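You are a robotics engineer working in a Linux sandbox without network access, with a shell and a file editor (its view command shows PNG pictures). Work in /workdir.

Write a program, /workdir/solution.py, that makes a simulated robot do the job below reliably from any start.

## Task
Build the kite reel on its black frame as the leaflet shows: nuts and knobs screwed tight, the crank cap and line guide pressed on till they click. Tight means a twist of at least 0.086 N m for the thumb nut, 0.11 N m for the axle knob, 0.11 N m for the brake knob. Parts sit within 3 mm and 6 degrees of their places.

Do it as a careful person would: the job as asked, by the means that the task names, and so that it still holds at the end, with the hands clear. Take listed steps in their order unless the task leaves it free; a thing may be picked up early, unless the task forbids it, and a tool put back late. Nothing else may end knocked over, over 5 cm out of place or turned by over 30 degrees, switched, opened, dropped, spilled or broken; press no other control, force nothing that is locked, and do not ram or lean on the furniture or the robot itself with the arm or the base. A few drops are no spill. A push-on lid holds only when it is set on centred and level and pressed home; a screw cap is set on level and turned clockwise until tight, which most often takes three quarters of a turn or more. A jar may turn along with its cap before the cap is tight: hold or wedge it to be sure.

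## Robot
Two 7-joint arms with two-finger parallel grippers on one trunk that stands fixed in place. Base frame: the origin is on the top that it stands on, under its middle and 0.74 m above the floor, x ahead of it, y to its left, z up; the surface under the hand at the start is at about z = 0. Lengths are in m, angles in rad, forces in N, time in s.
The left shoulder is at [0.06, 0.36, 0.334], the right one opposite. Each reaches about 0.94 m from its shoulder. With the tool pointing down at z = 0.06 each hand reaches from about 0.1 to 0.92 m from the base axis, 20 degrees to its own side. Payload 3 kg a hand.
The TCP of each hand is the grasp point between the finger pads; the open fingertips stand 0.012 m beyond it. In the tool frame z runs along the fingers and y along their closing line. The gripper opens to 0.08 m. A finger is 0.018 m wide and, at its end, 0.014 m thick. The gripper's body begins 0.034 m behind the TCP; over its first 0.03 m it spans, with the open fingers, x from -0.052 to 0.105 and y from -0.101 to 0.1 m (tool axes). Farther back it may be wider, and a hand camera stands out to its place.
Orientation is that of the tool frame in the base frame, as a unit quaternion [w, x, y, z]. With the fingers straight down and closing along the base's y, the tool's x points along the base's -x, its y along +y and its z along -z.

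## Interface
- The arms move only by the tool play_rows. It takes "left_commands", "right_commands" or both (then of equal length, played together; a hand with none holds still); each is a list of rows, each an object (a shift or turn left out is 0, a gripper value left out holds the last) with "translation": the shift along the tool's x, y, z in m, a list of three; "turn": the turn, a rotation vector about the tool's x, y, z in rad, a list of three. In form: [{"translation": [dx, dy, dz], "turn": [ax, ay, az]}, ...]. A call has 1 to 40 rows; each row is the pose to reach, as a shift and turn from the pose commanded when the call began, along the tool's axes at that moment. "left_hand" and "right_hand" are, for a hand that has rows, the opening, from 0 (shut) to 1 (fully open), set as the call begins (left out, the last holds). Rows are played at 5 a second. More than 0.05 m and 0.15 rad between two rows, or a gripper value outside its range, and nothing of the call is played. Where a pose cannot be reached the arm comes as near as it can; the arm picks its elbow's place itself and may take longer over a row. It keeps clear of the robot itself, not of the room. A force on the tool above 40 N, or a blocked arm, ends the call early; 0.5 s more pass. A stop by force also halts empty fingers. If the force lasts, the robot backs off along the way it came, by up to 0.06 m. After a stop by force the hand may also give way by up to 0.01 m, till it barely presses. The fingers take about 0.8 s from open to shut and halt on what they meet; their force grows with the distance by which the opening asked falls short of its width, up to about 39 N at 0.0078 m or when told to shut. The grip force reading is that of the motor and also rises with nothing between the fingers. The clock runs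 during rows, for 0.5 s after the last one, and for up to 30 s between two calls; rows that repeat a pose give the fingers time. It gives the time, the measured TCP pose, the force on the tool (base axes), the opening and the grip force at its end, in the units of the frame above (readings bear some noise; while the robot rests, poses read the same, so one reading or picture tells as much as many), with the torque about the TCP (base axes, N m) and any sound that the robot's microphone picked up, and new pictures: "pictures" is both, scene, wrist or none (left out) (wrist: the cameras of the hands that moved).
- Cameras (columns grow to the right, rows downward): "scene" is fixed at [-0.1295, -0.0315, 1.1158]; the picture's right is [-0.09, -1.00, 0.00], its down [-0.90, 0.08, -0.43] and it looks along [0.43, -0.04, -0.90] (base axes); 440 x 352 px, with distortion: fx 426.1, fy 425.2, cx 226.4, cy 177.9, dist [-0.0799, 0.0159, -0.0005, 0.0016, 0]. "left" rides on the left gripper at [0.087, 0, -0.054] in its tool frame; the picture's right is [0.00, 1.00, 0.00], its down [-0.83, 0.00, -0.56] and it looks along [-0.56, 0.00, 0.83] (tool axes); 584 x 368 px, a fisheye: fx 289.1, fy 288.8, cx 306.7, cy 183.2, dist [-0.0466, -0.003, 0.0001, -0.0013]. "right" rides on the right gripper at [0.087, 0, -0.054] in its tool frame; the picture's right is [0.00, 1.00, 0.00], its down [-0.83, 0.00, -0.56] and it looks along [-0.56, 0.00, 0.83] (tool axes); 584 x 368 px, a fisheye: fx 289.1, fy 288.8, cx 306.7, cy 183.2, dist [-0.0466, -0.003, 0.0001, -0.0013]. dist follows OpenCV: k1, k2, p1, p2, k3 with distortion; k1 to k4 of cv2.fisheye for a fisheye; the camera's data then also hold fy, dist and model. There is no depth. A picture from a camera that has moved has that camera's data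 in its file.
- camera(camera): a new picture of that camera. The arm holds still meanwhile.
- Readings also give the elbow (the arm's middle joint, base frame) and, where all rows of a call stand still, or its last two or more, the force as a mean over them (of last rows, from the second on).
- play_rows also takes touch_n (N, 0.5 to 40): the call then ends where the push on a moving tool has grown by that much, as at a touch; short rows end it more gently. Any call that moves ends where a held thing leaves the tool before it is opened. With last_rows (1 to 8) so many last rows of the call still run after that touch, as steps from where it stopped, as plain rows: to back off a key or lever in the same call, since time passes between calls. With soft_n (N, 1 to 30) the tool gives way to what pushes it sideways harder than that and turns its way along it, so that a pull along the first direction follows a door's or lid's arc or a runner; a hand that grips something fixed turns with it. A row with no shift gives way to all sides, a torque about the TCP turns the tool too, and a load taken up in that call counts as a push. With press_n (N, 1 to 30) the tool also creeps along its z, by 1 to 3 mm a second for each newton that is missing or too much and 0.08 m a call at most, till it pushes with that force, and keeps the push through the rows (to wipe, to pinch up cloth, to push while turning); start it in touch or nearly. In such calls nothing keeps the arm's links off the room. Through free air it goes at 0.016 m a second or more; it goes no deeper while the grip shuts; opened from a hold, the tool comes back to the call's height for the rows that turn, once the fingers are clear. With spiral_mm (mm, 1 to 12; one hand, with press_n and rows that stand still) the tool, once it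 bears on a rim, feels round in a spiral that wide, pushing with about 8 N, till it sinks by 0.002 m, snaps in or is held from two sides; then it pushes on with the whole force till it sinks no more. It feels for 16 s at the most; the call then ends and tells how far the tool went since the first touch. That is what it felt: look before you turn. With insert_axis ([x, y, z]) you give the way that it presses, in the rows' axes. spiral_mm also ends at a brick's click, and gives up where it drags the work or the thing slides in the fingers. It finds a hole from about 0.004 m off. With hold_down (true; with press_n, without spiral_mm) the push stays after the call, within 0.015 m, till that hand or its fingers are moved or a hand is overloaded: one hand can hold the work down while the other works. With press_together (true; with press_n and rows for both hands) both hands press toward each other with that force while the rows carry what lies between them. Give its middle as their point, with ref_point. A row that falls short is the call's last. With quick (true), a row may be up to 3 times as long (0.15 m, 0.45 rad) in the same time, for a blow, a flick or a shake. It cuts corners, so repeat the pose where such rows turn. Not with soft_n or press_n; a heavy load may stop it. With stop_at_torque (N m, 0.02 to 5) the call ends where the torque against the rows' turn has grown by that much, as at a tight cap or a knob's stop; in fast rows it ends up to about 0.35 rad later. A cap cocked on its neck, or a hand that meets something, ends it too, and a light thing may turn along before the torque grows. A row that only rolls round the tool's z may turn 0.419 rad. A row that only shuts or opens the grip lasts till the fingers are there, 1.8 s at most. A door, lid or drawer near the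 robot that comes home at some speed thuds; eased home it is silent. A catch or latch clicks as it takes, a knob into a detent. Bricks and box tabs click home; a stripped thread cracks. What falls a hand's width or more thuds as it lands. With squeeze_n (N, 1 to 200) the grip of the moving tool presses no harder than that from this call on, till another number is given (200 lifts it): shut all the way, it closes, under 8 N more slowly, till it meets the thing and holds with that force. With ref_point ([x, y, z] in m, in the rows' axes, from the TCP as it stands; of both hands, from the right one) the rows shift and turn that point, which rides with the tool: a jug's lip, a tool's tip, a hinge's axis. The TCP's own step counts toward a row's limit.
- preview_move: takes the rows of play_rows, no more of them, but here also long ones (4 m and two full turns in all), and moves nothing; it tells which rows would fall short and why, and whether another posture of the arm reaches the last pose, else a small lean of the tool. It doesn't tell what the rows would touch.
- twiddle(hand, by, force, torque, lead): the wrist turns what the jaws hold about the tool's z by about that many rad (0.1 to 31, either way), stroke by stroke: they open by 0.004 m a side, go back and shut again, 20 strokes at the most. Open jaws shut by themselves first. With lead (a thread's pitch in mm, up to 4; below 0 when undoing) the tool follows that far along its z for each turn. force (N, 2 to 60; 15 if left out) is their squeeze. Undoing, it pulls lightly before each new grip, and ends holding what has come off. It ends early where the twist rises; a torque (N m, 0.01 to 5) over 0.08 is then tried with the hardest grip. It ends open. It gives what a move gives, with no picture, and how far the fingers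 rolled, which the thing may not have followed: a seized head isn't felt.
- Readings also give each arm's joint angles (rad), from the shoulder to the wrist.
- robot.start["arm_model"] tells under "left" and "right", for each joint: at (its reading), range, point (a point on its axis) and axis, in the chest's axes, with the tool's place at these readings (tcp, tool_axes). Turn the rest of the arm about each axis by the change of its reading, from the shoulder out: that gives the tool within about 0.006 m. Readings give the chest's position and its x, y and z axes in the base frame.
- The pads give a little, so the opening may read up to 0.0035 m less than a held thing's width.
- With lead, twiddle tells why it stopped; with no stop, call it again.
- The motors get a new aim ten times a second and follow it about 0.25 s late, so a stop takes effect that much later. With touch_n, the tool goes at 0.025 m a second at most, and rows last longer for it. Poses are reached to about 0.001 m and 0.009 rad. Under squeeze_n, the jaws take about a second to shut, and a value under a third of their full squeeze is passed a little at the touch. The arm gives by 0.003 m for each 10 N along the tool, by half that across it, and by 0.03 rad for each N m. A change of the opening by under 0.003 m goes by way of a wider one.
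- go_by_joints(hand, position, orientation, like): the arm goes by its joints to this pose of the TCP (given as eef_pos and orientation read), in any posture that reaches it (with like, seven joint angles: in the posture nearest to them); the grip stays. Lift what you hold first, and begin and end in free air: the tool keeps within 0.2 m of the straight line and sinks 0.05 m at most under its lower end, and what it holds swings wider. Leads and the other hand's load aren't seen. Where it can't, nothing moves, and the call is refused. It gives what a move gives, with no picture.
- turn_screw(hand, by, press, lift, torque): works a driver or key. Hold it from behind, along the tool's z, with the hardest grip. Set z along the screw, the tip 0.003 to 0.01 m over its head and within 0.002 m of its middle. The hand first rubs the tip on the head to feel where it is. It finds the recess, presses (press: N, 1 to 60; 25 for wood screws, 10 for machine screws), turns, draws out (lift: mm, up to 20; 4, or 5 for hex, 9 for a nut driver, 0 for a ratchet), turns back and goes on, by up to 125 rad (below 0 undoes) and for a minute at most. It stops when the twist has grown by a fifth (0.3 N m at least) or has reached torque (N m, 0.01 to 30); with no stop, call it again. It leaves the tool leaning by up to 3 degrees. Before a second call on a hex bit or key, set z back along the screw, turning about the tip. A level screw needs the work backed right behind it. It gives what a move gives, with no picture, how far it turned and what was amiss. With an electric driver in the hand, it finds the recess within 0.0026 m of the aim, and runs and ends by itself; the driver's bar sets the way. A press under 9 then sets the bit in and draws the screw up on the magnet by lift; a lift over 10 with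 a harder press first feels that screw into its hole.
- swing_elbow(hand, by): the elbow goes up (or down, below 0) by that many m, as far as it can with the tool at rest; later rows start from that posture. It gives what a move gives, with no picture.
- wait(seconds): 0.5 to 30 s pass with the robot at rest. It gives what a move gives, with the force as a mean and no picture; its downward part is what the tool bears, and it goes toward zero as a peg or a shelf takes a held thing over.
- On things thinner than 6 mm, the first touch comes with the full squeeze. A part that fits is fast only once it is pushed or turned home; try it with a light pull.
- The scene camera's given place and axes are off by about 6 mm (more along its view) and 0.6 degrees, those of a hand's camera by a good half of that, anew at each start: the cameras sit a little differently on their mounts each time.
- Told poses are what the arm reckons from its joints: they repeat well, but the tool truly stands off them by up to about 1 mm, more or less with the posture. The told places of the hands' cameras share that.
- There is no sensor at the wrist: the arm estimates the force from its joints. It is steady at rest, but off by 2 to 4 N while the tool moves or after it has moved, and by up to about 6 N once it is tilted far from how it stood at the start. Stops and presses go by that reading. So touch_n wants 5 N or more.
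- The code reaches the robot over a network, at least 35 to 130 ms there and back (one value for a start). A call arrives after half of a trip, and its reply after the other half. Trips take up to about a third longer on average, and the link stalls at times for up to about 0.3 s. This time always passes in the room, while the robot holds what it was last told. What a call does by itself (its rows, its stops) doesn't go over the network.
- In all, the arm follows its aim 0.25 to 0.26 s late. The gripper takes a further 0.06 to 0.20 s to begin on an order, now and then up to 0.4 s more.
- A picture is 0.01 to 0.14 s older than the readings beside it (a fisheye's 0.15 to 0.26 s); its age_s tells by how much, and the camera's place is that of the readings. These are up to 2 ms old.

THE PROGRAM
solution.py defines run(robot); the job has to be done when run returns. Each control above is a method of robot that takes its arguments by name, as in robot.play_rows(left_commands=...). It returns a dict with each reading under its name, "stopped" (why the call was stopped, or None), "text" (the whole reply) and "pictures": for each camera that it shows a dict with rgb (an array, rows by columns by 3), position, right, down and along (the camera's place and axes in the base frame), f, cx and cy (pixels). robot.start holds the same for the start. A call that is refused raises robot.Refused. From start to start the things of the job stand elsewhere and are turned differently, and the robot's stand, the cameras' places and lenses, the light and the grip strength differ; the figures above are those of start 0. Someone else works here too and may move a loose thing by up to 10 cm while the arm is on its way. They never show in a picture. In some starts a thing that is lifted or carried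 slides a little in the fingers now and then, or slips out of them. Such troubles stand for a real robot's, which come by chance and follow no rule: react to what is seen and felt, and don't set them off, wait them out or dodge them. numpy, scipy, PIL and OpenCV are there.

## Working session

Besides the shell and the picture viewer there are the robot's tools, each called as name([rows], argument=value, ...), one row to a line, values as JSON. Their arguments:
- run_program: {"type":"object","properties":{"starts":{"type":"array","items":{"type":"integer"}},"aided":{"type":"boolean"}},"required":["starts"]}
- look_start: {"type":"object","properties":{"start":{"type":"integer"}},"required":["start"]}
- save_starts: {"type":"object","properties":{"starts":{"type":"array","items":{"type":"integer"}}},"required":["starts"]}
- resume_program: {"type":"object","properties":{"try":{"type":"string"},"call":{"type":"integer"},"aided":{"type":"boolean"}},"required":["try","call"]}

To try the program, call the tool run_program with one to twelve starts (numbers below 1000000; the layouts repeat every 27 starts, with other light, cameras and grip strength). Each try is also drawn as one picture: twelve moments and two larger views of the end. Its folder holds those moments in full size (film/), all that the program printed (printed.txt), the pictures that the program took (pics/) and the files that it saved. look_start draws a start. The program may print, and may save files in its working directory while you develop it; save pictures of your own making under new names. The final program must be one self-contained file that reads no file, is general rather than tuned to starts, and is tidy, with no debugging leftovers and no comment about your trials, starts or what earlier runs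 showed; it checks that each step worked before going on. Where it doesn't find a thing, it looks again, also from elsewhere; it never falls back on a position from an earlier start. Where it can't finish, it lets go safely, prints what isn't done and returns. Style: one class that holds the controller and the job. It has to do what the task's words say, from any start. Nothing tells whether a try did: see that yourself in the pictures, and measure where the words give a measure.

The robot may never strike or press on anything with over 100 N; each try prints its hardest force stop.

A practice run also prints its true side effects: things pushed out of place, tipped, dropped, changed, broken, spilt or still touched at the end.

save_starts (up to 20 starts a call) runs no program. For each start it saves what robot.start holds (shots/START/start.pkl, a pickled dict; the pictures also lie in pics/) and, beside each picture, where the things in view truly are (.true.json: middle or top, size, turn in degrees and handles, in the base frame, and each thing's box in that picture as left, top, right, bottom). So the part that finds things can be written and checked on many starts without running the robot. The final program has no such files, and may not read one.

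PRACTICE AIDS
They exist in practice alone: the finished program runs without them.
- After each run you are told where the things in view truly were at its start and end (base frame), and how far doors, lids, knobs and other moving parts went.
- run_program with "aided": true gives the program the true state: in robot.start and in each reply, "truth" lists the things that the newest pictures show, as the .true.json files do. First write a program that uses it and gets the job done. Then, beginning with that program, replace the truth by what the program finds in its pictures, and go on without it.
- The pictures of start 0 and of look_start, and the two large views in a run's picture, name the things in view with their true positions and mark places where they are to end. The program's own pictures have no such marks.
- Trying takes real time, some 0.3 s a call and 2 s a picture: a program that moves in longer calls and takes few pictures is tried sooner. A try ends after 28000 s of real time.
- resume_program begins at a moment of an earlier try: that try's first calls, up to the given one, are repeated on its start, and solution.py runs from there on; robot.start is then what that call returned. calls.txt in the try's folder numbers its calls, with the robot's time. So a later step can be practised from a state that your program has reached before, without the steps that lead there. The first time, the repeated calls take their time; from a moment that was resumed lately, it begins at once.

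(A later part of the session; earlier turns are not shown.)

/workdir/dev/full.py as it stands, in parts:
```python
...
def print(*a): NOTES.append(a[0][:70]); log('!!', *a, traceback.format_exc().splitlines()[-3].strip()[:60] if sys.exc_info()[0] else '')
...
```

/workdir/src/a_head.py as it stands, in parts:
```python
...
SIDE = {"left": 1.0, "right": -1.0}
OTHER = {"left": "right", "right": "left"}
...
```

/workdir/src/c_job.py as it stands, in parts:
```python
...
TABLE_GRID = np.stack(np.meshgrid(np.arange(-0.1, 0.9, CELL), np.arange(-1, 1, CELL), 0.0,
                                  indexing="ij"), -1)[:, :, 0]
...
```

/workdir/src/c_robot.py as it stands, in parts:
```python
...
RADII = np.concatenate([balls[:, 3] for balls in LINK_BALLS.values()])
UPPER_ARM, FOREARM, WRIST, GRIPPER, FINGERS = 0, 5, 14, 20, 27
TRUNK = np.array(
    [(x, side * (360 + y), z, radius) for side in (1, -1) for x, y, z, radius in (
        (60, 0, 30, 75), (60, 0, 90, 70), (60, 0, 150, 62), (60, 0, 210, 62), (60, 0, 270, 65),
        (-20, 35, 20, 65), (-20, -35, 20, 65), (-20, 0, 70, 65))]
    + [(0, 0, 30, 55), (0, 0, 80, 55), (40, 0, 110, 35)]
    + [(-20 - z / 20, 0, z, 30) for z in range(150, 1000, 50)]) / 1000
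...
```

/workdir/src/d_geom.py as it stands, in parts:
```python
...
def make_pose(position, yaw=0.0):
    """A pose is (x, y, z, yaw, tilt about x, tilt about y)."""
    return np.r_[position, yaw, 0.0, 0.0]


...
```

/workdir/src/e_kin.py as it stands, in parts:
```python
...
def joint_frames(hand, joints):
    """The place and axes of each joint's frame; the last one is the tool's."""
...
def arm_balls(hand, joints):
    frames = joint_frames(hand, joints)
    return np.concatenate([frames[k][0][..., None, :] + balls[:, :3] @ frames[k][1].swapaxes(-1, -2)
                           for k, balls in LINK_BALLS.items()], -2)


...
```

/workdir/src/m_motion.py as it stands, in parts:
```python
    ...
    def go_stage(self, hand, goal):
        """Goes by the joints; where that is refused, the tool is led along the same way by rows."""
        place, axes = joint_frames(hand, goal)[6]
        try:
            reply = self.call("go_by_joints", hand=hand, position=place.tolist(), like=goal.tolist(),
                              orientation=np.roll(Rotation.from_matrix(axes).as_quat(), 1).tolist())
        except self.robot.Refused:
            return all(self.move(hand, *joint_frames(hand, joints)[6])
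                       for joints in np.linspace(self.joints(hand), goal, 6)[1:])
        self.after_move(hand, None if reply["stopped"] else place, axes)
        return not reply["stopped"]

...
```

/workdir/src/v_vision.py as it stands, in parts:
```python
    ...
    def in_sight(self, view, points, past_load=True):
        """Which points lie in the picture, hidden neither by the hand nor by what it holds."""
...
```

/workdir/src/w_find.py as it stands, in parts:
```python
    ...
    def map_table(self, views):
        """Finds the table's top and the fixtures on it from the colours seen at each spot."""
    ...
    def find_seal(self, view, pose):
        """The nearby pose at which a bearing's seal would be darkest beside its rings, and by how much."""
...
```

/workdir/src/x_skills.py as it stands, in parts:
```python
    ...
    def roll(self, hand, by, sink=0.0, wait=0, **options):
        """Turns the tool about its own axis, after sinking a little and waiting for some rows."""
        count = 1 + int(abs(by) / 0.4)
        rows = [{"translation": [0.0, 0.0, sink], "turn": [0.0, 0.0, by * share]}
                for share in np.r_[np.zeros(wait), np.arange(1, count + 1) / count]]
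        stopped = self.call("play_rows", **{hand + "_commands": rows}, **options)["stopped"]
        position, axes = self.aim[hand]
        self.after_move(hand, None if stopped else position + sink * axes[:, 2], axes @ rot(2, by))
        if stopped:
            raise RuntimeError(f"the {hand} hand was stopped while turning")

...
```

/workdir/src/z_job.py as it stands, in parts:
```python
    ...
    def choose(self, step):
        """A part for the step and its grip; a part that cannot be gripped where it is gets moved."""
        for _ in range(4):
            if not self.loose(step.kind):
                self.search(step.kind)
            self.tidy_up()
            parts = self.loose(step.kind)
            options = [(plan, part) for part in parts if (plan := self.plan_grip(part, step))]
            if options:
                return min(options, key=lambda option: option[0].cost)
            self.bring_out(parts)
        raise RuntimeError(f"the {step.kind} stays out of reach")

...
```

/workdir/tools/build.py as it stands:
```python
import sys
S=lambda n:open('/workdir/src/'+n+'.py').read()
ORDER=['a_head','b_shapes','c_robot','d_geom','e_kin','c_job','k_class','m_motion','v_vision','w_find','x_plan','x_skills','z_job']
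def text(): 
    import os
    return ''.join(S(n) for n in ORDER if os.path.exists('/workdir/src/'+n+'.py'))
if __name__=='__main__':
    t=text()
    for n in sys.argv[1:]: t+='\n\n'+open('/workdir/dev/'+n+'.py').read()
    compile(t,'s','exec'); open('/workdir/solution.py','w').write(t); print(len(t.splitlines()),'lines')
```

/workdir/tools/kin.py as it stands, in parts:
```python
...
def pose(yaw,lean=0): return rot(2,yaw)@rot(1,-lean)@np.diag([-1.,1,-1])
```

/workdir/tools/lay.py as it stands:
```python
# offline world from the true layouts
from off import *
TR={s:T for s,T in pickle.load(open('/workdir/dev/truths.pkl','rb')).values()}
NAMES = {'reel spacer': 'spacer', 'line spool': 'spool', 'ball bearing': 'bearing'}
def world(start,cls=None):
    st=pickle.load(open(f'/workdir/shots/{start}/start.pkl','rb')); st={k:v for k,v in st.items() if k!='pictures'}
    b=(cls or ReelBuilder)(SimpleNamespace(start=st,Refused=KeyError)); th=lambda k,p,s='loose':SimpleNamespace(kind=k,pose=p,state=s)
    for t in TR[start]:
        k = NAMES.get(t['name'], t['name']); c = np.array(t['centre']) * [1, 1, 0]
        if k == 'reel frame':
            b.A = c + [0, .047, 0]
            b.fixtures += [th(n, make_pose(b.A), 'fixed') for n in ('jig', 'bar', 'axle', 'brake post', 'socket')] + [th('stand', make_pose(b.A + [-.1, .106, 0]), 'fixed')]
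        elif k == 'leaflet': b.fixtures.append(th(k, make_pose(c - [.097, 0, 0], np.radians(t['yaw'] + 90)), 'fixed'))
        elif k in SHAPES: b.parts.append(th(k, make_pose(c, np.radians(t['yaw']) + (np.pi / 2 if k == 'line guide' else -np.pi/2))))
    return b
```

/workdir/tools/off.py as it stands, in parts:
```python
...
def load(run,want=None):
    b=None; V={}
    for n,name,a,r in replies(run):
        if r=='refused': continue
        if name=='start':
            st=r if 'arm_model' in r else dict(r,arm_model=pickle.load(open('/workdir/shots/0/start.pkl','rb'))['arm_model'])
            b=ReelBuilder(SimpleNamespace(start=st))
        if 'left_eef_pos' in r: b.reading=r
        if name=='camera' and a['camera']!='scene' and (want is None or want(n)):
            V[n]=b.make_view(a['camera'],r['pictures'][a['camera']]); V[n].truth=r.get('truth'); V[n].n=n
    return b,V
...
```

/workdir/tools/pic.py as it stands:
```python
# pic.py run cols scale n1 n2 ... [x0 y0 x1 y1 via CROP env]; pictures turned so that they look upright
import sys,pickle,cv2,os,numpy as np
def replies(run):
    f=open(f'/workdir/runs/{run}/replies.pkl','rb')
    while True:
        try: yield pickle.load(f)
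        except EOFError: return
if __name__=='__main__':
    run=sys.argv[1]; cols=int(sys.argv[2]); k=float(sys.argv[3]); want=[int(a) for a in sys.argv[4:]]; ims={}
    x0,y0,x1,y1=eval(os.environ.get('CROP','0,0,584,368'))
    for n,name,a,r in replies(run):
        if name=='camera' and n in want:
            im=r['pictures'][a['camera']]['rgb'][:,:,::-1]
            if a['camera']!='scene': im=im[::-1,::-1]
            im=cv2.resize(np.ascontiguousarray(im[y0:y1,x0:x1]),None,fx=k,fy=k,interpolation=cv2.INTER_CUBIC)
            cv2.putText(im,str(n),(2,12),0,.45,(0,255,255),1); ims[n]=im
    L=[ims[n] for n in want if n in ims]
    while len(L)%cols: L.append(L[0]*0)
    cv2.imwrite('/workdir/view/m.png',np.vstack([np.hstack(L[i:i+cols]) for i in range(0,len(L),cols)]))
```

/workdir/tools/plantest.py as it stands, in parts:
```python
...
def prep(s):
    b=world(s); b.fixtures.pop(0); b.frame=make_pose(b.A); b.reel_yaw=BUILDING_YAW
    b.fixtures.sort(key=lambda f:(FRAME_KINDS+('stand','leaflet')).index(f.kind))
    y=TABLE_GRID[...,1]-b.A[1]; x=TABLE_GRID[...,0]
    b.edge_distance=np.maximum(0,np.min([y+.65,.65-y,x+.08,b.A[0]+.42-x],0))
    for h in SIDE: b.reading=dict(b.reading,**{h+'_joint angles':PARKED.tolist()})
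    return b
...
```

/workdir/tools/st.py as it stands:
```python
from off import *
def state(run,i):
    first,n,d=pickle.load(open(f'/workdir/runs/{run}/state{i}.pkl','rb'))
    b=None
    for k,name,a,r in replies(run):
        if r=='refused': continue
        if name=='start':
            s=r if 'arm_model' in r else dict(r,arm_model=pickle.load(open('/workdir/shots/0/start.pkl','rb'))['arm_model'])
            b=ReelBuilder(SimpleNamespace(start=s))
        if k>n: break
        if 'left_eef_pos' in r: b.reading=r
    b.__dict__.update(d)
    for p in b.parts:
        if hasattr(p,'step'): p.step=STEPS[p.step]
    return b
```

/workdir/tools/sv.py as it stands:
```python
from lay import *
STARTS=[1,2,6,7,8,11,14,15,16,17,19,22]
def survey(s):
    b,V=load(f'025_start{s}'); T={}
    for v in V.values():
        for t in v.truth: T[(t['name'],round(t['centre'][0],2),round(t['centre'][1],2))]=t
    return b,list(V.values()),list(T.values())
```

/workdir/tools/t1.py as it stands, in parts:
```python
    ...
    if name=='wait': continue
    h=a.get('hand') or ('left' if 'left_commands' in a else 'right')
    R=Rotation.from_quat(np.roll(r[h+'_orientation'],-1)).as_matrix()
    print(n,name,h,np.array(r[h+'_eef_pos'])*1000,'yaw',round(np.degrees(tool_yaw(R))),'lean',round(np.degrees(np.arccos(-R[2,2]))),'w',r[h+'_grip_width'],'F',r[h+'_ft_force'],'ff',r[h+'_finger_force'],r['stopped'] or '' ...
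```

```bash
cd /workdir/tools; cat > t2.py <<'E'
from off import *
import glob,os
rows=[]
for run in sorted(os.listdir('../runs')):
    if run[:3]<'026' or not os.path.exists(f'../runs/{run}/replies.pkl'): continue
    for n,name,a,r in replies(run):
        if r=='refused' or name not in('play_rows','go_by_joints'): continue
        h=a.get('hand') or ('left' if 'left_commands' in a else 'right')
        rows.append((run,n,name,h,np.array(r[h+'_joint angles']),np.array(r[OTHER[h]+'_joint angles']),'out of reach' in r['text']))
pickle.dump(rows,open('../dev/poses.pkl','wb'))
E
python3 t2.py; cat > t3.py <<'E'
from off import *
rows=pickle.load(open('../dev/poses.pkl','rb'))
seen=set()
out=[]
for run,n,name,h,j,o,bad in rows:
    B=arm_balls(h,j); D=np.linalg.norm(B[:FINGERS,None]-TRUNK[None,:,:3],axis=-1)-RADII[:FINGERS,None]-TRUNK[:,3]
    for grp,(lo,hi) in dict(base=(0,16),mast=(16,99)).items():
      for og,(l2,h2) in dict(fore=(FOREARM,WRIST),wrist=(WRIST,GRIPPER),hand=(GRIPPER,FINGERS)).items():
        d=D[l2:h2,lo:hi]; i,k=np.unravel_index(d.argmin(),d.shape)
        if d.min()<0.045: out.append((grp,og,round(d.min()*1000),int(i+l2),int(k+lo),h[0],'BAD' if bad else '',run[1:3]+'_'+run[9:],n))
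for grp in('base','mast'):
  for og in('fore','wrist','hand'):
    L=sorted(o[2:] for o in out if o[:2]==(grp,og)); s=set(); M=[]
    for o in L:
        key=(o[5],o[6]//25,o[4])
        if key not in s: s.add(key); M.append(' '.join(map(str,o)))
    print(grp,og,len(L),'; '.join(M[:22]))
E
python3 t3.py
```

```text
base fore 0 
base wrist 35 38 17 12 l  28_11 1109; 39 17 12 l  28_11 1079; 41 17 4 r BAD 30_1 133; 41 17 12 l BAD 28_11 1084; 42 17 12 l BAD 28_11 1114; 44 17 4 r  30_1 132; 44 17 4 r BAD 29_1 362; 44 18 4 r  27_2 1175; 45 15 12 l  28_15 1582; 45 15 12 l BAD 28_15 1586
base hand 237 21 22 12 l  28_11 1077; 22 22 10 l  28_11 1108; 22 22 10 l BAD 28_11 1084; 23 22 10 l BAD 28_11 1114; 26 20 14 l  28_15 981; 26 20 14 l  30_15 502; 27 24 6 r  30_15 685; 29 24 6 r  28_15 1402; 30 22 11 l  31_118 1250; 32 22 11 l  31_118 1249; 32 24 3 r  27_2 1175; 32 25 9 r  31_118 1310; 32 25 12 r  31_118 1298; 35 20 10 l BAD 31_118 1232; 35 22 9 l  28_15 1582; 35 22 9 l  30_15 716; 35 22 9 l BAD 28_15 1586; 35 22 10 l BAD 31_118 1274; 37 22 1 r  28_11 1703; 37 22 4 r  30_1 132; 38 22 2 r BAD 30_1 133; 39 22 10 l BAD 31_118 1288
mast fore 394 -3 6 26 l  28_15 1582; -3 6 26 l BAD 28_15 1586; 2 13 23 r  31_126 126; 4 11 25 r  28_11 1696; 5 11 25 r  28_11 1719; 5 13 23 r  31_128 568; 6 11 25 r  28_15 1384; 6 11 25 r  30_15 670; 6 11 25 r  30_15 690; 7 11 25 r  28_15 1407; 8 12 24 r  28_15 482; 8 12 24 r  30_15 279; 9 12 24 r  28_15 505; 9 13 21 r  28_11 1138; 10 12 24 r  31_118 1472; 11 12 24 r  31_118 1490; 11 13 23 r  28_11 295; 12 13 23 r  30_14 120; 12 13 23 r  30_14 140; 16 5 26 r  27_2 1510; 16 13 22 r  31_126 124; 17 13 23 r  27_2 1192
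mast wrist 93 7 18 18 r  28_11 1138; 12 15 18 r  30_15 581; 13 15 18 r  28_11 1153; 17 17 18 r  28_11 290; 19 18 22 l  31_128 317; 20 19 18 l  30_15 543; 25 17 18 r  30_14 136; 29 17 18 r  31_126 141; 31 18 21 l  31_128 332; 34 19 18 l  31_108 139; 35 19 18 l  28_0 140; 37 18 22 l  31_128 600; 39 17 18 r  30_14 124; 39 17 18 r  31_128 581; 41 18 18 r  30_14 806; 44 18 18 r  30_15 567; 45 17 18 l  29_1 130; 45 17 18 l  30_1 360
mast hand 443 -1 22 18 r  31_128 572; -1 22 18 r  31_128 576; 0 22 18 l  31_126 200; 0 22 18 r  28_11 284; 5 24 20 l  31_128 318; 6 22 18 r  30_14 124; 7 22 18 l  31_128 325; 7 22 18 r  30_14 127; 8 20 18 r  28_15 485; 8 20 18 r  30_15 282; 8 22 18 l  31_118 1019; 9 20 18 l  28_0 139; 9 20 18 l  31_108 138; 9 20 18 l  31_126 168; 9 22 18 l  31_118 1025; 9 24 18 l  28_0 1741; 11 25 18 l  29_1 204; 12 25 18 l  29_1 169; 12 25 18 r  28_0 1658; 13 20 18 l  30_1 337; 15 22 18 r  31_126 133; 17 21 18 l  31_128 607
```

```bash
cd /workdir/tools; cat > t2.py <<'E'
from off import *
import os
for run in sorted(os.listdir('../runs')):
    if run[:3]<'026' or not os.path.exists(f'../runs/{run}/replies.pkl'): continue
    prev=None; pr=None
    for n,name,a,r in replies(run):
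        if r=='refused': continue
        T=r.get('truth') or []
        if 'left_eef_pos' in r: cur=r
        if prev is not None and name!='camera' and len(T)==len(prev):
            for t,u in zip(T,prev):
                d=np.linalg.norm(np.array(t['centre'])-u['centre'])
                if t['name']==u['name'] and d>0.008 and u['centre'][2]<0.03 and t['centre'][2]<0.03:
                    hs=[(round(np.linalg.norm(np.array(cur[h+'_eef_pos'])-u['centre']),3),cur[h+'_grip_width']) for h in SIDE]
                    if min(hs)[0]>0.045: print(run,n,round(cur['time']),name,t['name'],u['centre'],t['centre'],'tilt',t['tilt'],round(d,3),min(hs))
        prev=T
E
python3 t2.py | sed 's/np.float64//g' | cut -c1-200 | head -40
```

```text
026_start2 25 43 go_by_joints large petal [0.334, 0.934, 0.029] [0.249, 0.934, 0.029] tilt 3 0.085 ((0.416), 0.0799)
027_start14 1077 1268 play_rows crank cap [0.381, 0.28, 0.026] [0.381, 0.281, 0.006] tilt 0 0.02 ((0.117), 0.0)
027_start2 25 43 go_by_joints large petal [0.334, 0.934, 0.029] [0.249, 0.934, 0.029] tilt 3 0.085 ((0.416), 0.0799)
027_start2 1165 1381 play_rows ball bearing [0.441, -0.082, 0.022] [0.439, -0.082, 0.004] tilt 0 0.018 ((0.149), 0.0)
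027_start2 1169 1392 go_by_joints large petal [0.419, 0.934, 0.029] [0.334, 0.934, 0.029] tilt 3 0.085 ((0.39), 0.0)
027_start2 1169 1392 go_by_joints large petal [0.334, 0.934, 0.029] [0.419, 0.934, 0.029] tilt 3 0.085 ((0.338), 0.0)
027_start2 1225 1470 go_by_joints large petal [0.334, 0.934, 0.029] [0.419, 0.934, 0.029] tilt 3 0.085 ((0.395), 0.0)
027_start2 1225 1470 go_by_joints large petal [0.419, 0.934, 0.029] [0.334, 0.934, 0.029] tilt 3 0.085 ((0.394), 0.0)
027_start2 1515 1860 go_by_joints large petal [0.334, 0.934, 0.029] [0.419, 0.934, 0.029] tilt 3 0.085 ((0.416), 0.06)
027_start2 1602 1970 go_by_joints large petal [0.419, 0.934, 0.029] [0.334, 0.934, 0.029] tilt 3 0.085 ((0.437), 0.0605)
028_start11 1434 2103 play_rows axle knob [0.3, -0.38, 0.01] [0.287, -0.359, 0.01] tilt 0 0.025 ((0.066), 0.044)
028_start11 1435 2104 play_rows axle knob [0.287, -0.359, 0.01] [0.254, -0.305, 0.01] tilt 0 0.063 ((0.092), 0.044)
029_start24 431 612 play_rows axle knob [0.377, -0.336, 0.01] [0.341, -0.361, 0.01] tilt 1 0.044 ((0.064), 0.0439)
029_start24 432 613 play_rows axle knob [0.341, -0.361, 0.01] [0.305, -0.388, 0.01] tilt 0 0.045 ((0.112), 0.0439)
030_start1 124 187 wait brake knob [0.523, -0.569, 0.011] [0.531, -0.552, 0.011] tilt 0 0.019 ((0.067), 0.04)
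030_start1 132 204 go_by_joints large petal [0.249, 1.034, 0.029] [0.334, 1.034, 0.029] tilt 3 0.085 ((0.382), 0.0801)
030_start1 144 223 go_by_joints large petal [0.334, 1.034, 0.029] [0.249, 1.034, 0.029] tilt 3 0.085 ((0.412), 0.0333)
030_start1 145 225 go_by_joints large petal [0.249, 1.034, 0.029] [0.334, 1.034, 0.029] tilt 3 0.085 ((0.381), 0.0333)
030_start1 444 658 wait brake knob [0.241, -0.07, 0.014] [0.279, -0.07, 0.014] tilt 115 0.038 ((0.175), 0.0717)
030_start1 479 711 wait thumb nut [0.408, -0.064, 0.01] [0.382, -0.038, 0.01] tilt 90 0.037 ((0.27), 0.0725)
030_start14 457 667 play_rows brake knob [0.278, -0.138, 0.011] [0.265, -0.134, 0.011] tilt 0 0.014 ((0.066), 0.0395)
030_start14 458 668 play_rows brake knob [0.265, -0.134, 0.011] [0.208, -0.118, 0.011] tilt 0 0.059 ((0.091), 0.0395)
030_start15 299 414 wait ball bearing [0.514, -0.073, 0.011] [0.531, -0.23, 0.011] tilt 90 0.158 ((0.263), 0.0726)
030_start24 202 301 play_rows crank grip [0.481, -0.3, 0.017] [0.441, -0.352, 0.013] tilt 80 0.066 ((0.047), 0.0338)
030_start24 203 302 wait crank grip [0.441, -0.352, 0.013] [0.451, -0.392, 0.009] tilt 90 0.041 ((0.083), 0.0338)
031_start118 1218 1804 go_by_joints large petal [0.284, 0.984, 0.029] [0.369, 0.984, 0.029] tilt 3 0.085 ((0.434), 0.0437)
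031_start126 130 233 play_rows crank grip [0.176, -0.015, 0.017] [0.102, -0.002, 0.009] tilt 90 0.076 ((0.065), 0.0296)
031_start128 24 42 go_by_joints large petal [0.334, 0.934, 0.029] [0.249, 0.934, 0.029] tilt 3 0.085 ((0.416), 0.08)
031_start128 747 1096 go_by_joints large petal [0.249, 0.934, 0.029] [0.334, 0.934, 0.029] tilt 3 0.085 ((0.45), 0.08)
031_start128 766 1123 go_by_joints large petal [0.334, 0.934, 0.029] [0.249, 0.934, 0.029] tilt 3 0.085 ((0.416), 0.08)
031_start128 808 1200 go_by_joints large petal [0.334, 0.934, 0.029] [0.249, 0.934, 0.029] tilt 3 0.085 ((0.416), 0.08)
```

```bash
cd /workdir/tools; cat > t2.py <<'E'
from st import *
import os
for run in ('031_start108','031_start118','031_start128'):
    b=state(run,0); G=TABLE_GRID[b.edge_distance>0]
    print(run,G.min(0),G.max(0),[(f.kind,f.pose[:4]) for f in b.fixtures[5:]])
for run in ['031_start126']+[r for r in sorted(os.listdir('../runs')) if r.startswith('025')]:
    b,V=load(run,lambda n:n<70); views=list(V.values())[:12]; b.map_table(views); G=TABLE_GRID[b.edge_distance>0]
    print(run,len(views),G.min(0),G.max(0),[(f.kind,f.pose[:2]) for f in b.fixtures[5:]])
for n,name,a,r in replies('031_start126'):
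    if 3<=n<=6:
        B=arm_balls('left',np.array(r['left_joint angles'])); print(n,(B[:,0]+RADII).max(),(B[:,0]+RADII).argmax())
E
python3 t2.py | sed 's/np.float64//g; s/array//g' | cut -c1-200
```

```text
031_start108 [-0.07 -0.71  0.  ] [0.77 0.59 0.  ] [('stand', ([0.24, 0.04, 0.  , 0.13])), ('leaflet', ([ 0.55, -0.1 ,  0.  ,  0.  ]))]
031_start118 [-0.1  -0.76  0.  ] [0.72 0.54 0.  ] [('stand', ([ 0.19, -0.  ,  0.  ,  0.  ])), ('leaflet', ([ 0.48, -0.12,  0.  ,  0.08]))]
031_start128 [-0.08 -0.81  0.  ] [0.77 0.49 0.  ] [('stand', ([ 0.24, -0.06,  0.  , -0.13])), ('leaflet', ([ 0.51, -0.11,  0.  ,  0.05]))]
031_start126 12 [-0.1  -0.66  0.  ] [0.67 0.64 0.  ] [('stand', ([0.14, 0.1 ])), ('leaflet', ([0.41, 0.01]))]
025_start1 10 [-0.08 -0.71  0.  ] [0.77 0.59 0.  ] [('stand', ([0.23, 0.05])), ('leaflet', ([ 0.53, -0.08]))]
025_start11 10 [-0.08 -0.71  0.  ] [0.77 0.59 0.  ] [('stand', ([0.23, 0.04])), ('leaflet', ([ 0.52, -0.11]))]
025_start14 10 [-0.1  -0.46  0.  ] [0.72 0.84 0.  ] [('stand', ([0.18, 0.3 ])), ('leaflet', ([0.47, 0.16]))]
025_start15 10 [-0.07 -0.61  0.  ] [0.76 0.69 0.  ] [('stand', ([0.24, 0.14])), ('leaflet', ([ 0.51, -0.03]))]
025_start16 10 [-0.1  -0.56  0.  ] [0.71 0.75 0.  ] [('stand', ([0.18, 0.2 ])), ('leaflet', ([0.46, 0.14]))]
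025_start17 10 [-0.07 -0.61  0.  ] [0.76 0.69 0.  ] [('stand', ([0.23, 0.14])), ('leaflet', ([0.52, 0.1 ]))]
025_start19 10 [-0.08 -0.66  0.  ] [0.77 0.64 0.  ] [('stand', ([0.23, 0.1 ])), ('leaflet', ([0.48, 0.  ]))]
025_start2 10 [-0.08 -0.8   0.  ] [0.77 0.5  0.  ] [('stand', ([ 0.23, -0.06])), ('leaflet', ([ 0.5 , -0.13]))]
025_start22 10 [-0.08 -0.51  0.  ] [0.77 0.79 0.  ] [('stand', ([0.24, 0.25])), ('leaflet', ([0.51, 0.23]))]
025_start6 10 [-0.07 -0.71  0.  ] [0.76 0.59 0.  ] [('stand', ([0.23, 0.04])), ('leaflet', ([ 0.51, -0.09]))]
025_start7 10 [-0.09 -0.76  0.  ] [0.78 0.54 0.  ] [('stand', ([ 0.23, -0.  ])), ('leaflet', ([ 0.5 , -0.03]))]
025_start8 10 [-0.08 -0.51  0.  ] [0.78 0.79 0.  ] [('stand', ([0.24, 0.24])), ('leaflet', ([0.5 , 0.17]))]
3 0.7005646796928557 22
4 0.7005984683360457 22
5 0.6996084992893851 22
6 0.6990497224669927 22
```

```bash
cd /workdir/tools; cat > t3.py <<'E'
from off import *
rows=pickle.load(open('../dev/poses.pkl','rb'))
# distance of the hand body's box from the base axes, by height
out=[]
X,Y,Z=np.meshgrid([-.03,0,.03],np.linspace(-.103,.103,13),[-.05,-.1]); box=np.c_[X.ravel(),Y.ravel(),Z.ravel()]
for run,n,name,h,j,o,bad in rows:
    p,R=joint_frames(h,j)[6]; P=p+box@R.T; B=arm_balls(h,j)
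    d=np.hypot(P[:,0]-.06,np.abs(P[:,1])-.36); k=d.argmin()
    c=np.array([[.06,.36,.15],[.06,-.36,.15]]); g=(np.linalg.norm(B[FOREARM:FINGERS,None]-c,axis=-1)-RADII[FOREARM:FINGERS,None]).min()
    if d[k]<.125 or g<.11: out.append((round(g*1000),round(d[k]*1000),round(P[k,2]*1000),'own' if P[k,1]*SIDE[h]>0 else 'other','BAD' if bad else '',run[1:3]+'_'+run[9:],n))
s=set()
for o in sorted(out):
    key=(o[5],o[6]//12,o[4])
    if key not in s: s.add(key); print(*o,end='; ')
E
python3 t3.py; cd ..; grep -hE "pick .*lean (0.42|-0.9)|RESTS|!!" runs/030_*/log.txt | cut -c1-150 | head -60
```

```text
84 103 161 other  28_11 1108; 84 104 156 other BAD 28_11 1084; 85 103 162 other  28_11 1093; 85 104 156 other BAD 28_11 1099; 85 104 160 other  28_11 1078; 85 105 157 other BAD 28_11 1114; 91 105 180 other  28_11 1080; 97 85 170 other  27_2 1175; 97 99 150 other BAD 31_118 1232; 97 116 156 other BAD 31_118 1274; 98 101 149 other BAD 31_118 1260; 98 117 155 other BAD 31_118 1246; 98 154 97 own  31_118 1311; 99 100 167 other  31_118 1226; 99 116 165 other  31_118 1268; 99 117 165 other  31_118 1240; 99 154 106 own  31_118 1305; 100 101 166 other  31_118 1254; 100 121 205 other BAD 30_1 133; 101 98 187 other BAD 31_118 1475; 101 110 155 other BAD 31_118 1288; 103 110 163 other  31_118 1282; 103 124 156 other BAD 29_1 362; 104 126 155 other BAD 29_1 358; 105 149 93 own  28_11 1157; 105 149 99 own  28_11 1150; 107 109 183 other  31_118 1284; 108 123 151 other  30_15 712; 108 124 102 other  28_15 1577; 109 113 157 other  28_11 1697; 109 125 211 other  30_15 706; 111 111 152 other  30_15 671; 111 123 138 other  30_15 720; 111 124 120 other BAD 28_15 1586; 112 111 201 other  28_15 1385; 112 112 97 other  28_11 1706; 113 100 170 other  27_2 1178; 114 112 91 other  28_11 1718; 115 101 218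 other BAD 28_11 1123; 115 111 171 other  30_15 672; 116 110 139 other  28_15 1395; 117 110 89 other  30_15 684; 117 116 115 other  27_14 1083; 119 101 134 other  27_2 1191; 119 111 135 other  28_15 1406; 119 111 187 other  31_118 1474; 119 112 140 other  31_118 1478; 120 102 227 other  28_11 1122; 121 116 91 other  27_14 1096; 122 111 150 other  31_118 1489; 123 118 124 other  28_11 1465; 123 120 270 other  30_1 132; 124 119 126 other  28_11 1461; 126 125 220 other  29_1 357; 127 118 148 other  28_11 1476; 130 124 270 other  28_15 1587; 139 117 220 other  27_14 1104; 241 97 380 own  31_128 674; !! the brake knob is no longer where it was
!! the right arm finds no way to its goal
!! the right arm finds no way to its goal
!! the right arm finds no way to its goal
!! the thumb nut is no longer where it was
 pick thumb nut [  444.94    57.01     9.6  -1832.6 ] right yaw -15 lean 0.42 open 0.033 #241 t370 r345
!! the thumb nut needs another grip
 pick line guide [  446.55  -231.7     10.5  -1570.8 ] right yaw -90 lean -0.9 open 0.018 #295 t444 r408
!! the crank grip is no longer where it was
!! the thumb nut is no longer where it was
!! the thumb nut is no longer where it was
!! the crank cap is no longer where it was
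 pick axle knob [414.62 358.54  19.2    0.  ] left yaw -15 lean 0.42 open 0.044 #278 t417 r393
!! the fingers did not get down round the axle knob
 pick axle knob [413.47 359.13  19.2    0.  ] left yaw -15 lean 0.42 open 0.044 #301 t447 r418
!! the fingers did not get down round the axle knob
 pick axle knob [413.74 359.08  19.2    0.  ] left yaw -15 lean 0.42 open 0.044 #316 t467 r436
!! the fingers did not get down round the axle knob
 pick axle knob [413.49 359.16  19.2    0.  ] left yaw -15 lean 0.42 open 0.044 #330 t485 r451
!! the fingers did not get down round the axle knob
 pick axle knob [413.51 359.21  19.2    0.  ] left yaw -15 lean 0.42 open 0.044 #344 t503 r468
!! the fingers did not get down round the axle knob
!! the brake knob is no longer where it was
 pick crank grip [ 487.12 -179.33    9.9   523.6 ] right yaw 120 lean 0.42 open 0.034 #588 t856 r803
!! the crank cap is no longer where it was
!! the crank grip slipped out of the fingers
!! the thumb nut is no longer where it was
 pick thumb nut [395.09 -74.56   9.6  785.4 ] left yaw 135 lean 0.42 open 0.026 #519 t707 r692
 pick thumb nut [  228.18   -55.12     9.6  -1047.2 ] right yaw 30 lean 0.42 open 0.033 #548 t753 r742
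!! the crank grip is no longer where it was
!! the thumb nut is no longer where it was
!! the thumb nut is no longer where it was
!! the crank cap is no longer where it was
!! the axle knob is no longer where it was
!! the thumb nut is no longer where it was
```

```bash
cd /workdir/tools; cat ed.py; cat plantest.py; cat ../dev/exp3.py | head -50
```

```text
import re
def sub(f,a,b):
    f='/workdir/'+(f if '/' in f else 'src/'+f)+'.py'; t=open(f).read(); assert t.count(a)==1,(f,a,t.count(a)); open(f,'w').write(t.replace(a,b))
def rdef(f,name,new):
    f='/workdir/'+(f if '/' in f else 'src/'+f)+'.py'; t=open(f).read()
    m=re.search(r'    (@staticmethod\n    )?def '+name+r'\(.*?(?=\n    def |\n    @static|\n    # ---|\Z)',t,re.S); assert m,name
    open(f,'w').write(t[:m.start()]+new.strip('\n')+'\n'+t[m.end():] if new.strip() else t[:m.start()]+t[m.end()+1:])
from lay import *
import time
from sv import survey, STARTS
def full_truth():
    D={}
    for s,T in TR.items():
        for t in T: D.setdefault(s%27,{}).setdefault((t['name'],round(t['centre'][0],2),round(t['centre'][1],2)),t)
    for s in STARTS:
        for t in survey(s)[2]: D[s].setdefault((t['name'],round(t['centre'][0],2),round(t['centre'][1],2)),t)
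    return {s:list(d.values()) for s,d in D.items()}
import os
if not os.path.exists('/workdir/dev/layouts.pkl'): pickle.dump(full_truth(),open('/workdir/dev/layouts.pkl','wb'))
TR.update(pickle.load(open('/workdir/dev/layouts.pkl','rb')))
def prep(s):
    b=world(s); b.fixtures.pop(0); b.frame=make_pose(b.A); b.reel_yaw=BUILDING_YAW
    b.fixtures.sort(key=lambda f:(FRAME_KINDS+('stand','leaflet')).index(f.kind))
    y=TABLE_GRID[...,1]-b.A[1]; x=TABLE_GRID[...,0]
    b.edge_distance=np.maximum(0,np.min([y+.65,.65-y,x+.08,b.A[0]+.42-x],0))
    for h in SIDE: b.reading=dict(b.reading,**{h+'_joint angles':PARKED.tolist()})
    return b
def desc(p,pl): return f'{p.kind}({p.pose[0]:.2f},{p.pose[1]:.2f})'+(f'{pl.hand[0]}{pl.lean:+.2f} c{pl.cost:.1f}' if pl else ' NONE')
if __name__=='__main__':
  for s in map(int,sys.argv[1:]):
    b=prep(s); t0=time.time(); out=[]; n=len(b.parts)
    pts=b.obstacles(b.fixtures+b.whole_reel())
    for p in b.loose():
        if p.kind not in LARGE+('spacer',) and distance(p.pose,b.frame)<.2 and not b.plan_grip(p,points=pts):
            pl=b.plan_grip(p,leans=LEANS); out.append('PRE '+desc(p,pl))
            if pl: b.forget(p)
    for st in STEPS:
        if st.kind=="brake knob": b.turned_reel(np.pi)
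        P=b.loose(st.kind); f=thing(st.kind,b.seat(st),'fitted',step=st)
        if P:
            o=[(pl,p) for p in P if (pl:=b.plan_grip(p,st))]
            if o:
                pl,p=min(o,key=lambda e:e[0].cost)
                if pl.cost>3: out.append('ok '+desc(p,pl))
            else:
                p=P[0]; out.append(desc(p,b.plan_grip(p,leans=LEANS)))
            b.forget(p)
        b.parts.append(f)
    print(s,n,'; '.join(out),f'[{time.time()-t0:.0f}s]',flush=True)
def which(robot, starts):
    return next(s for s in starts if np.allclose(pickle.load(open(f'/workdir/shots/{s}/start.pkl', 'rb'))['left_eef_pos'], robot.start['left_eef_pos'], atol=1e-3))
class Drops(Dev):
    def update_parts(self, view):
        super().update_parts(view)
        for p in self.loose():
            t = self.true(p.kind, p.pose)
            if p.view is view and p.kind in self.dropped and t and distance(np.array(t['centre']), middle_of(p)) < 0.02:
                log('    SEEN', getattr(view, 'n', 0), p.kind, middle_of(p) * 1000, np.degrees(p.pose[3:]).round(), round(p.worth, 2), 'true', t['centre'], t['yaw'], t['tilt'])
                if t['tilt'] > 160 and p.kind in TOPPLING and p.kind != 'crank grip': p.pose = resting_pose(p.kind, middle_of(p) * [1, 1, 0], (p.pose[3], np.pi, 0.0))
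    def where(self, kind, near, hand):
        self.look(hand); T = list(self.truth)
        T += self.robot.camera(camera='scene').get('truth') or []
        others = [middle_of(p) for p in self.parts if p.kind == kind]
        T = [t for t in T if NAMES.get(t['name'], t['name']) == kind and all(distance(np.array(t['centre']), o) > 0.012 for o in others)]
        return min(T, key=lambda t: distance(np.array(t['centre']), near), default=None)
    def see(self, kind, c):
        for hand, yaw in product(sorted(SIDE, key=lambda hand: -SIDE[hand] * c[1]), sorted(YAWS[::3], key=abs)):
            if self.travel(hand, c * [1, 1, 0] + 0.14 * UP + 0.03 * heading(yaw), tool_axes(yaw)):
                self.update_parts(self.look(hand)); break
        return next((p for p in self.loose(kind) if distance(middle_of(p), c) < 0.02), None)
    def drop(self, part, k, post=None, lean=0.0):
        plan = self.plan_grip(part)
        if not plan: return None
        self.pick(part, plan); hand = plan.hand; part = self.held[hand].part; kind = part.kind
        spots = [post] if post is not None else self.free_spots(kind, np.array([0.4, 0.25 * SIDE[hand], 0]))
        z = 0.17 if not lean else 0.07
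        for spot in spots:
            if any(self.travel(hand, spot * [1, 1, 0] + z * UP, tool_axes(yaw, lean)) for yaw in (0.0, 1.0, -1.0)): break
        else: raise RuntimeError('no travel')
        self.move(hand, self.aim[hand][0] + (0.03 * (k % 2) * (not lean)) * heading(k), step=0.006 + 0.008 * (k % 3), rest=2, **{hand + '_hand': 0.9})
        self.held[hand] = None; self.forget(part); self.dropped.add(kind); self.call('wait', seconds=2)
        self.rise(hand, 0.17); self.park(hand)
        t = self.where(kind, spot, hand)
        log('DROP', kind, 'post' if post is not None else '', lean, t and (round(float(distance(np.array(t['centre']), spot)), 3), t['centre'], t['size'], t['yaw'], t['tilt']), self.at())
        if not t: return None
        new = self.see(kind, np.array(t['centre']))
        if not new:
            log('  NOT SEEN', self.robot.n)
            if t['centre'][2] < 0.03: self.parts.append(thing(kind, make_pose(np.array(t['centre']) * [1, 1, 0]), 'down'))
            else: self.parts.append(thing(kind, make_pose(np.array(t['centre'])), 'down'))
        return new
    def right(self, kind):
        for _ in range(5):
            part = next((p for p in self.loose(kind) if toppled(p.pose)), None)
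            if not part: return
            log('RIGHT', kind, part.pose * 1000)
            try:
                if not self.move_aside(part): log('  no grip'); part.state = 'down'; return
                t = self.true(kind, self.tcp(self.tried and self.last)); log('RIGHTED', t and (t['centre'], t['yaw'], t['tilt']), self.at())
```

```bash
cd /workdir/tools; cat > t2.py <<'E'
from st import *
for run,i in (('031_start128',5),('031_start108',5),('031_start118',5)):
    b=state(run,i); _,V=load(run,lambda n:100<n<640)
    for n,v in V.items():
        if v.held or v.opening<0.024: continue
        for t in v.truth or []:
            if t['name'] in('reel spacer','ball bearing') and t['centre'][2]<.01:
                c=np.array(t['centre'])*[1,1,0]; d=np.linalg.norm(c-v.place)
                if d<0.25 and b.in_sight(v,c[None]).all(): print(t['name'][5:8],n,round(d,2),round(float(b.find_seal(v,make_pose(c))[1]),2),end='; ')
    print()
E
python3 t2.py
```

```text
bea 105 0.21 0.42; spa 119 0.11 -0.0; spa 130 0.18 0.01; bea 130 0.21 0.19; spa 136 0.16 0.01; bea 144 0.24 0.26; bea 148 0.25 0.16; bea 156 0.12 0.81; bea 160 0.13 0.74; bea 168 0.24 0.29; bea 172 0.25 0.17; spa 180 0.12 -0.0; spa 184 0.13 0.03; bea 225 0.25 0.25; bea 282 0.24 0.27; bea 294 0.16 0.72; bea 298 0.13 0.75; bea 321 0.23 0.28; bea 327 0.19 0.51; bea 335 0.19 0.21; bea 346 0.15 0.98; bea 352 0.15 1.14; bea 358 0.15 1.13; bea 367 0.24 0.5; bea 379 0.16 1.14; bea 383 0.13 1.05; bea 570 0.15 0.89; bea 574 0.12 0.59; bea 598 0.19 0.01; bea 604 0.23 0.29; bea 610 0.19 0.5; 
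spa 103 0.22 0.01; spa 155 0.18 0.02; bea 155 0.18 0.64; spa 159 0.12 0.02; bea 159 0.13 0.85; spa 181 0.17 0.02; bea 181 0.14 0.85; spa 239 0.12 0.0; bea 239 0.16 0.88; spa 243 0.13 0.01; bea 243 0.15 0.7; bea 297 0.23 0.33; bea 301 0.23 0.26; bea 307 0.21 0.14; bea 349 0.16 0.8; bea 353 0.13 0.95; bea 557 0.12 0.89; bea 561 0.13 0.95; 
bea 152 0.23 0.57; bea 160 0.12 0.95; spa 164 0.1 0.01; bea 164 0.13 1.22; spa 187 0.12 0.01; bea 187 0.17 0.49; spa 191 0.13 0.03; bea 251 0.23 0.51; bea 255 0.24 0.37; bea 267 0.22 0.23; bea 304 0.24 0.51; bea 312 0.12 0.96; bea 316 0.13 1.27; bea 451 0.24 0.23; bea 542 0.16 0.69; bea 546 0.14 0.81; bea 568 0.16 0.6; bea 593 0.12 0.77; bea 597 0.13 0.79; 
```

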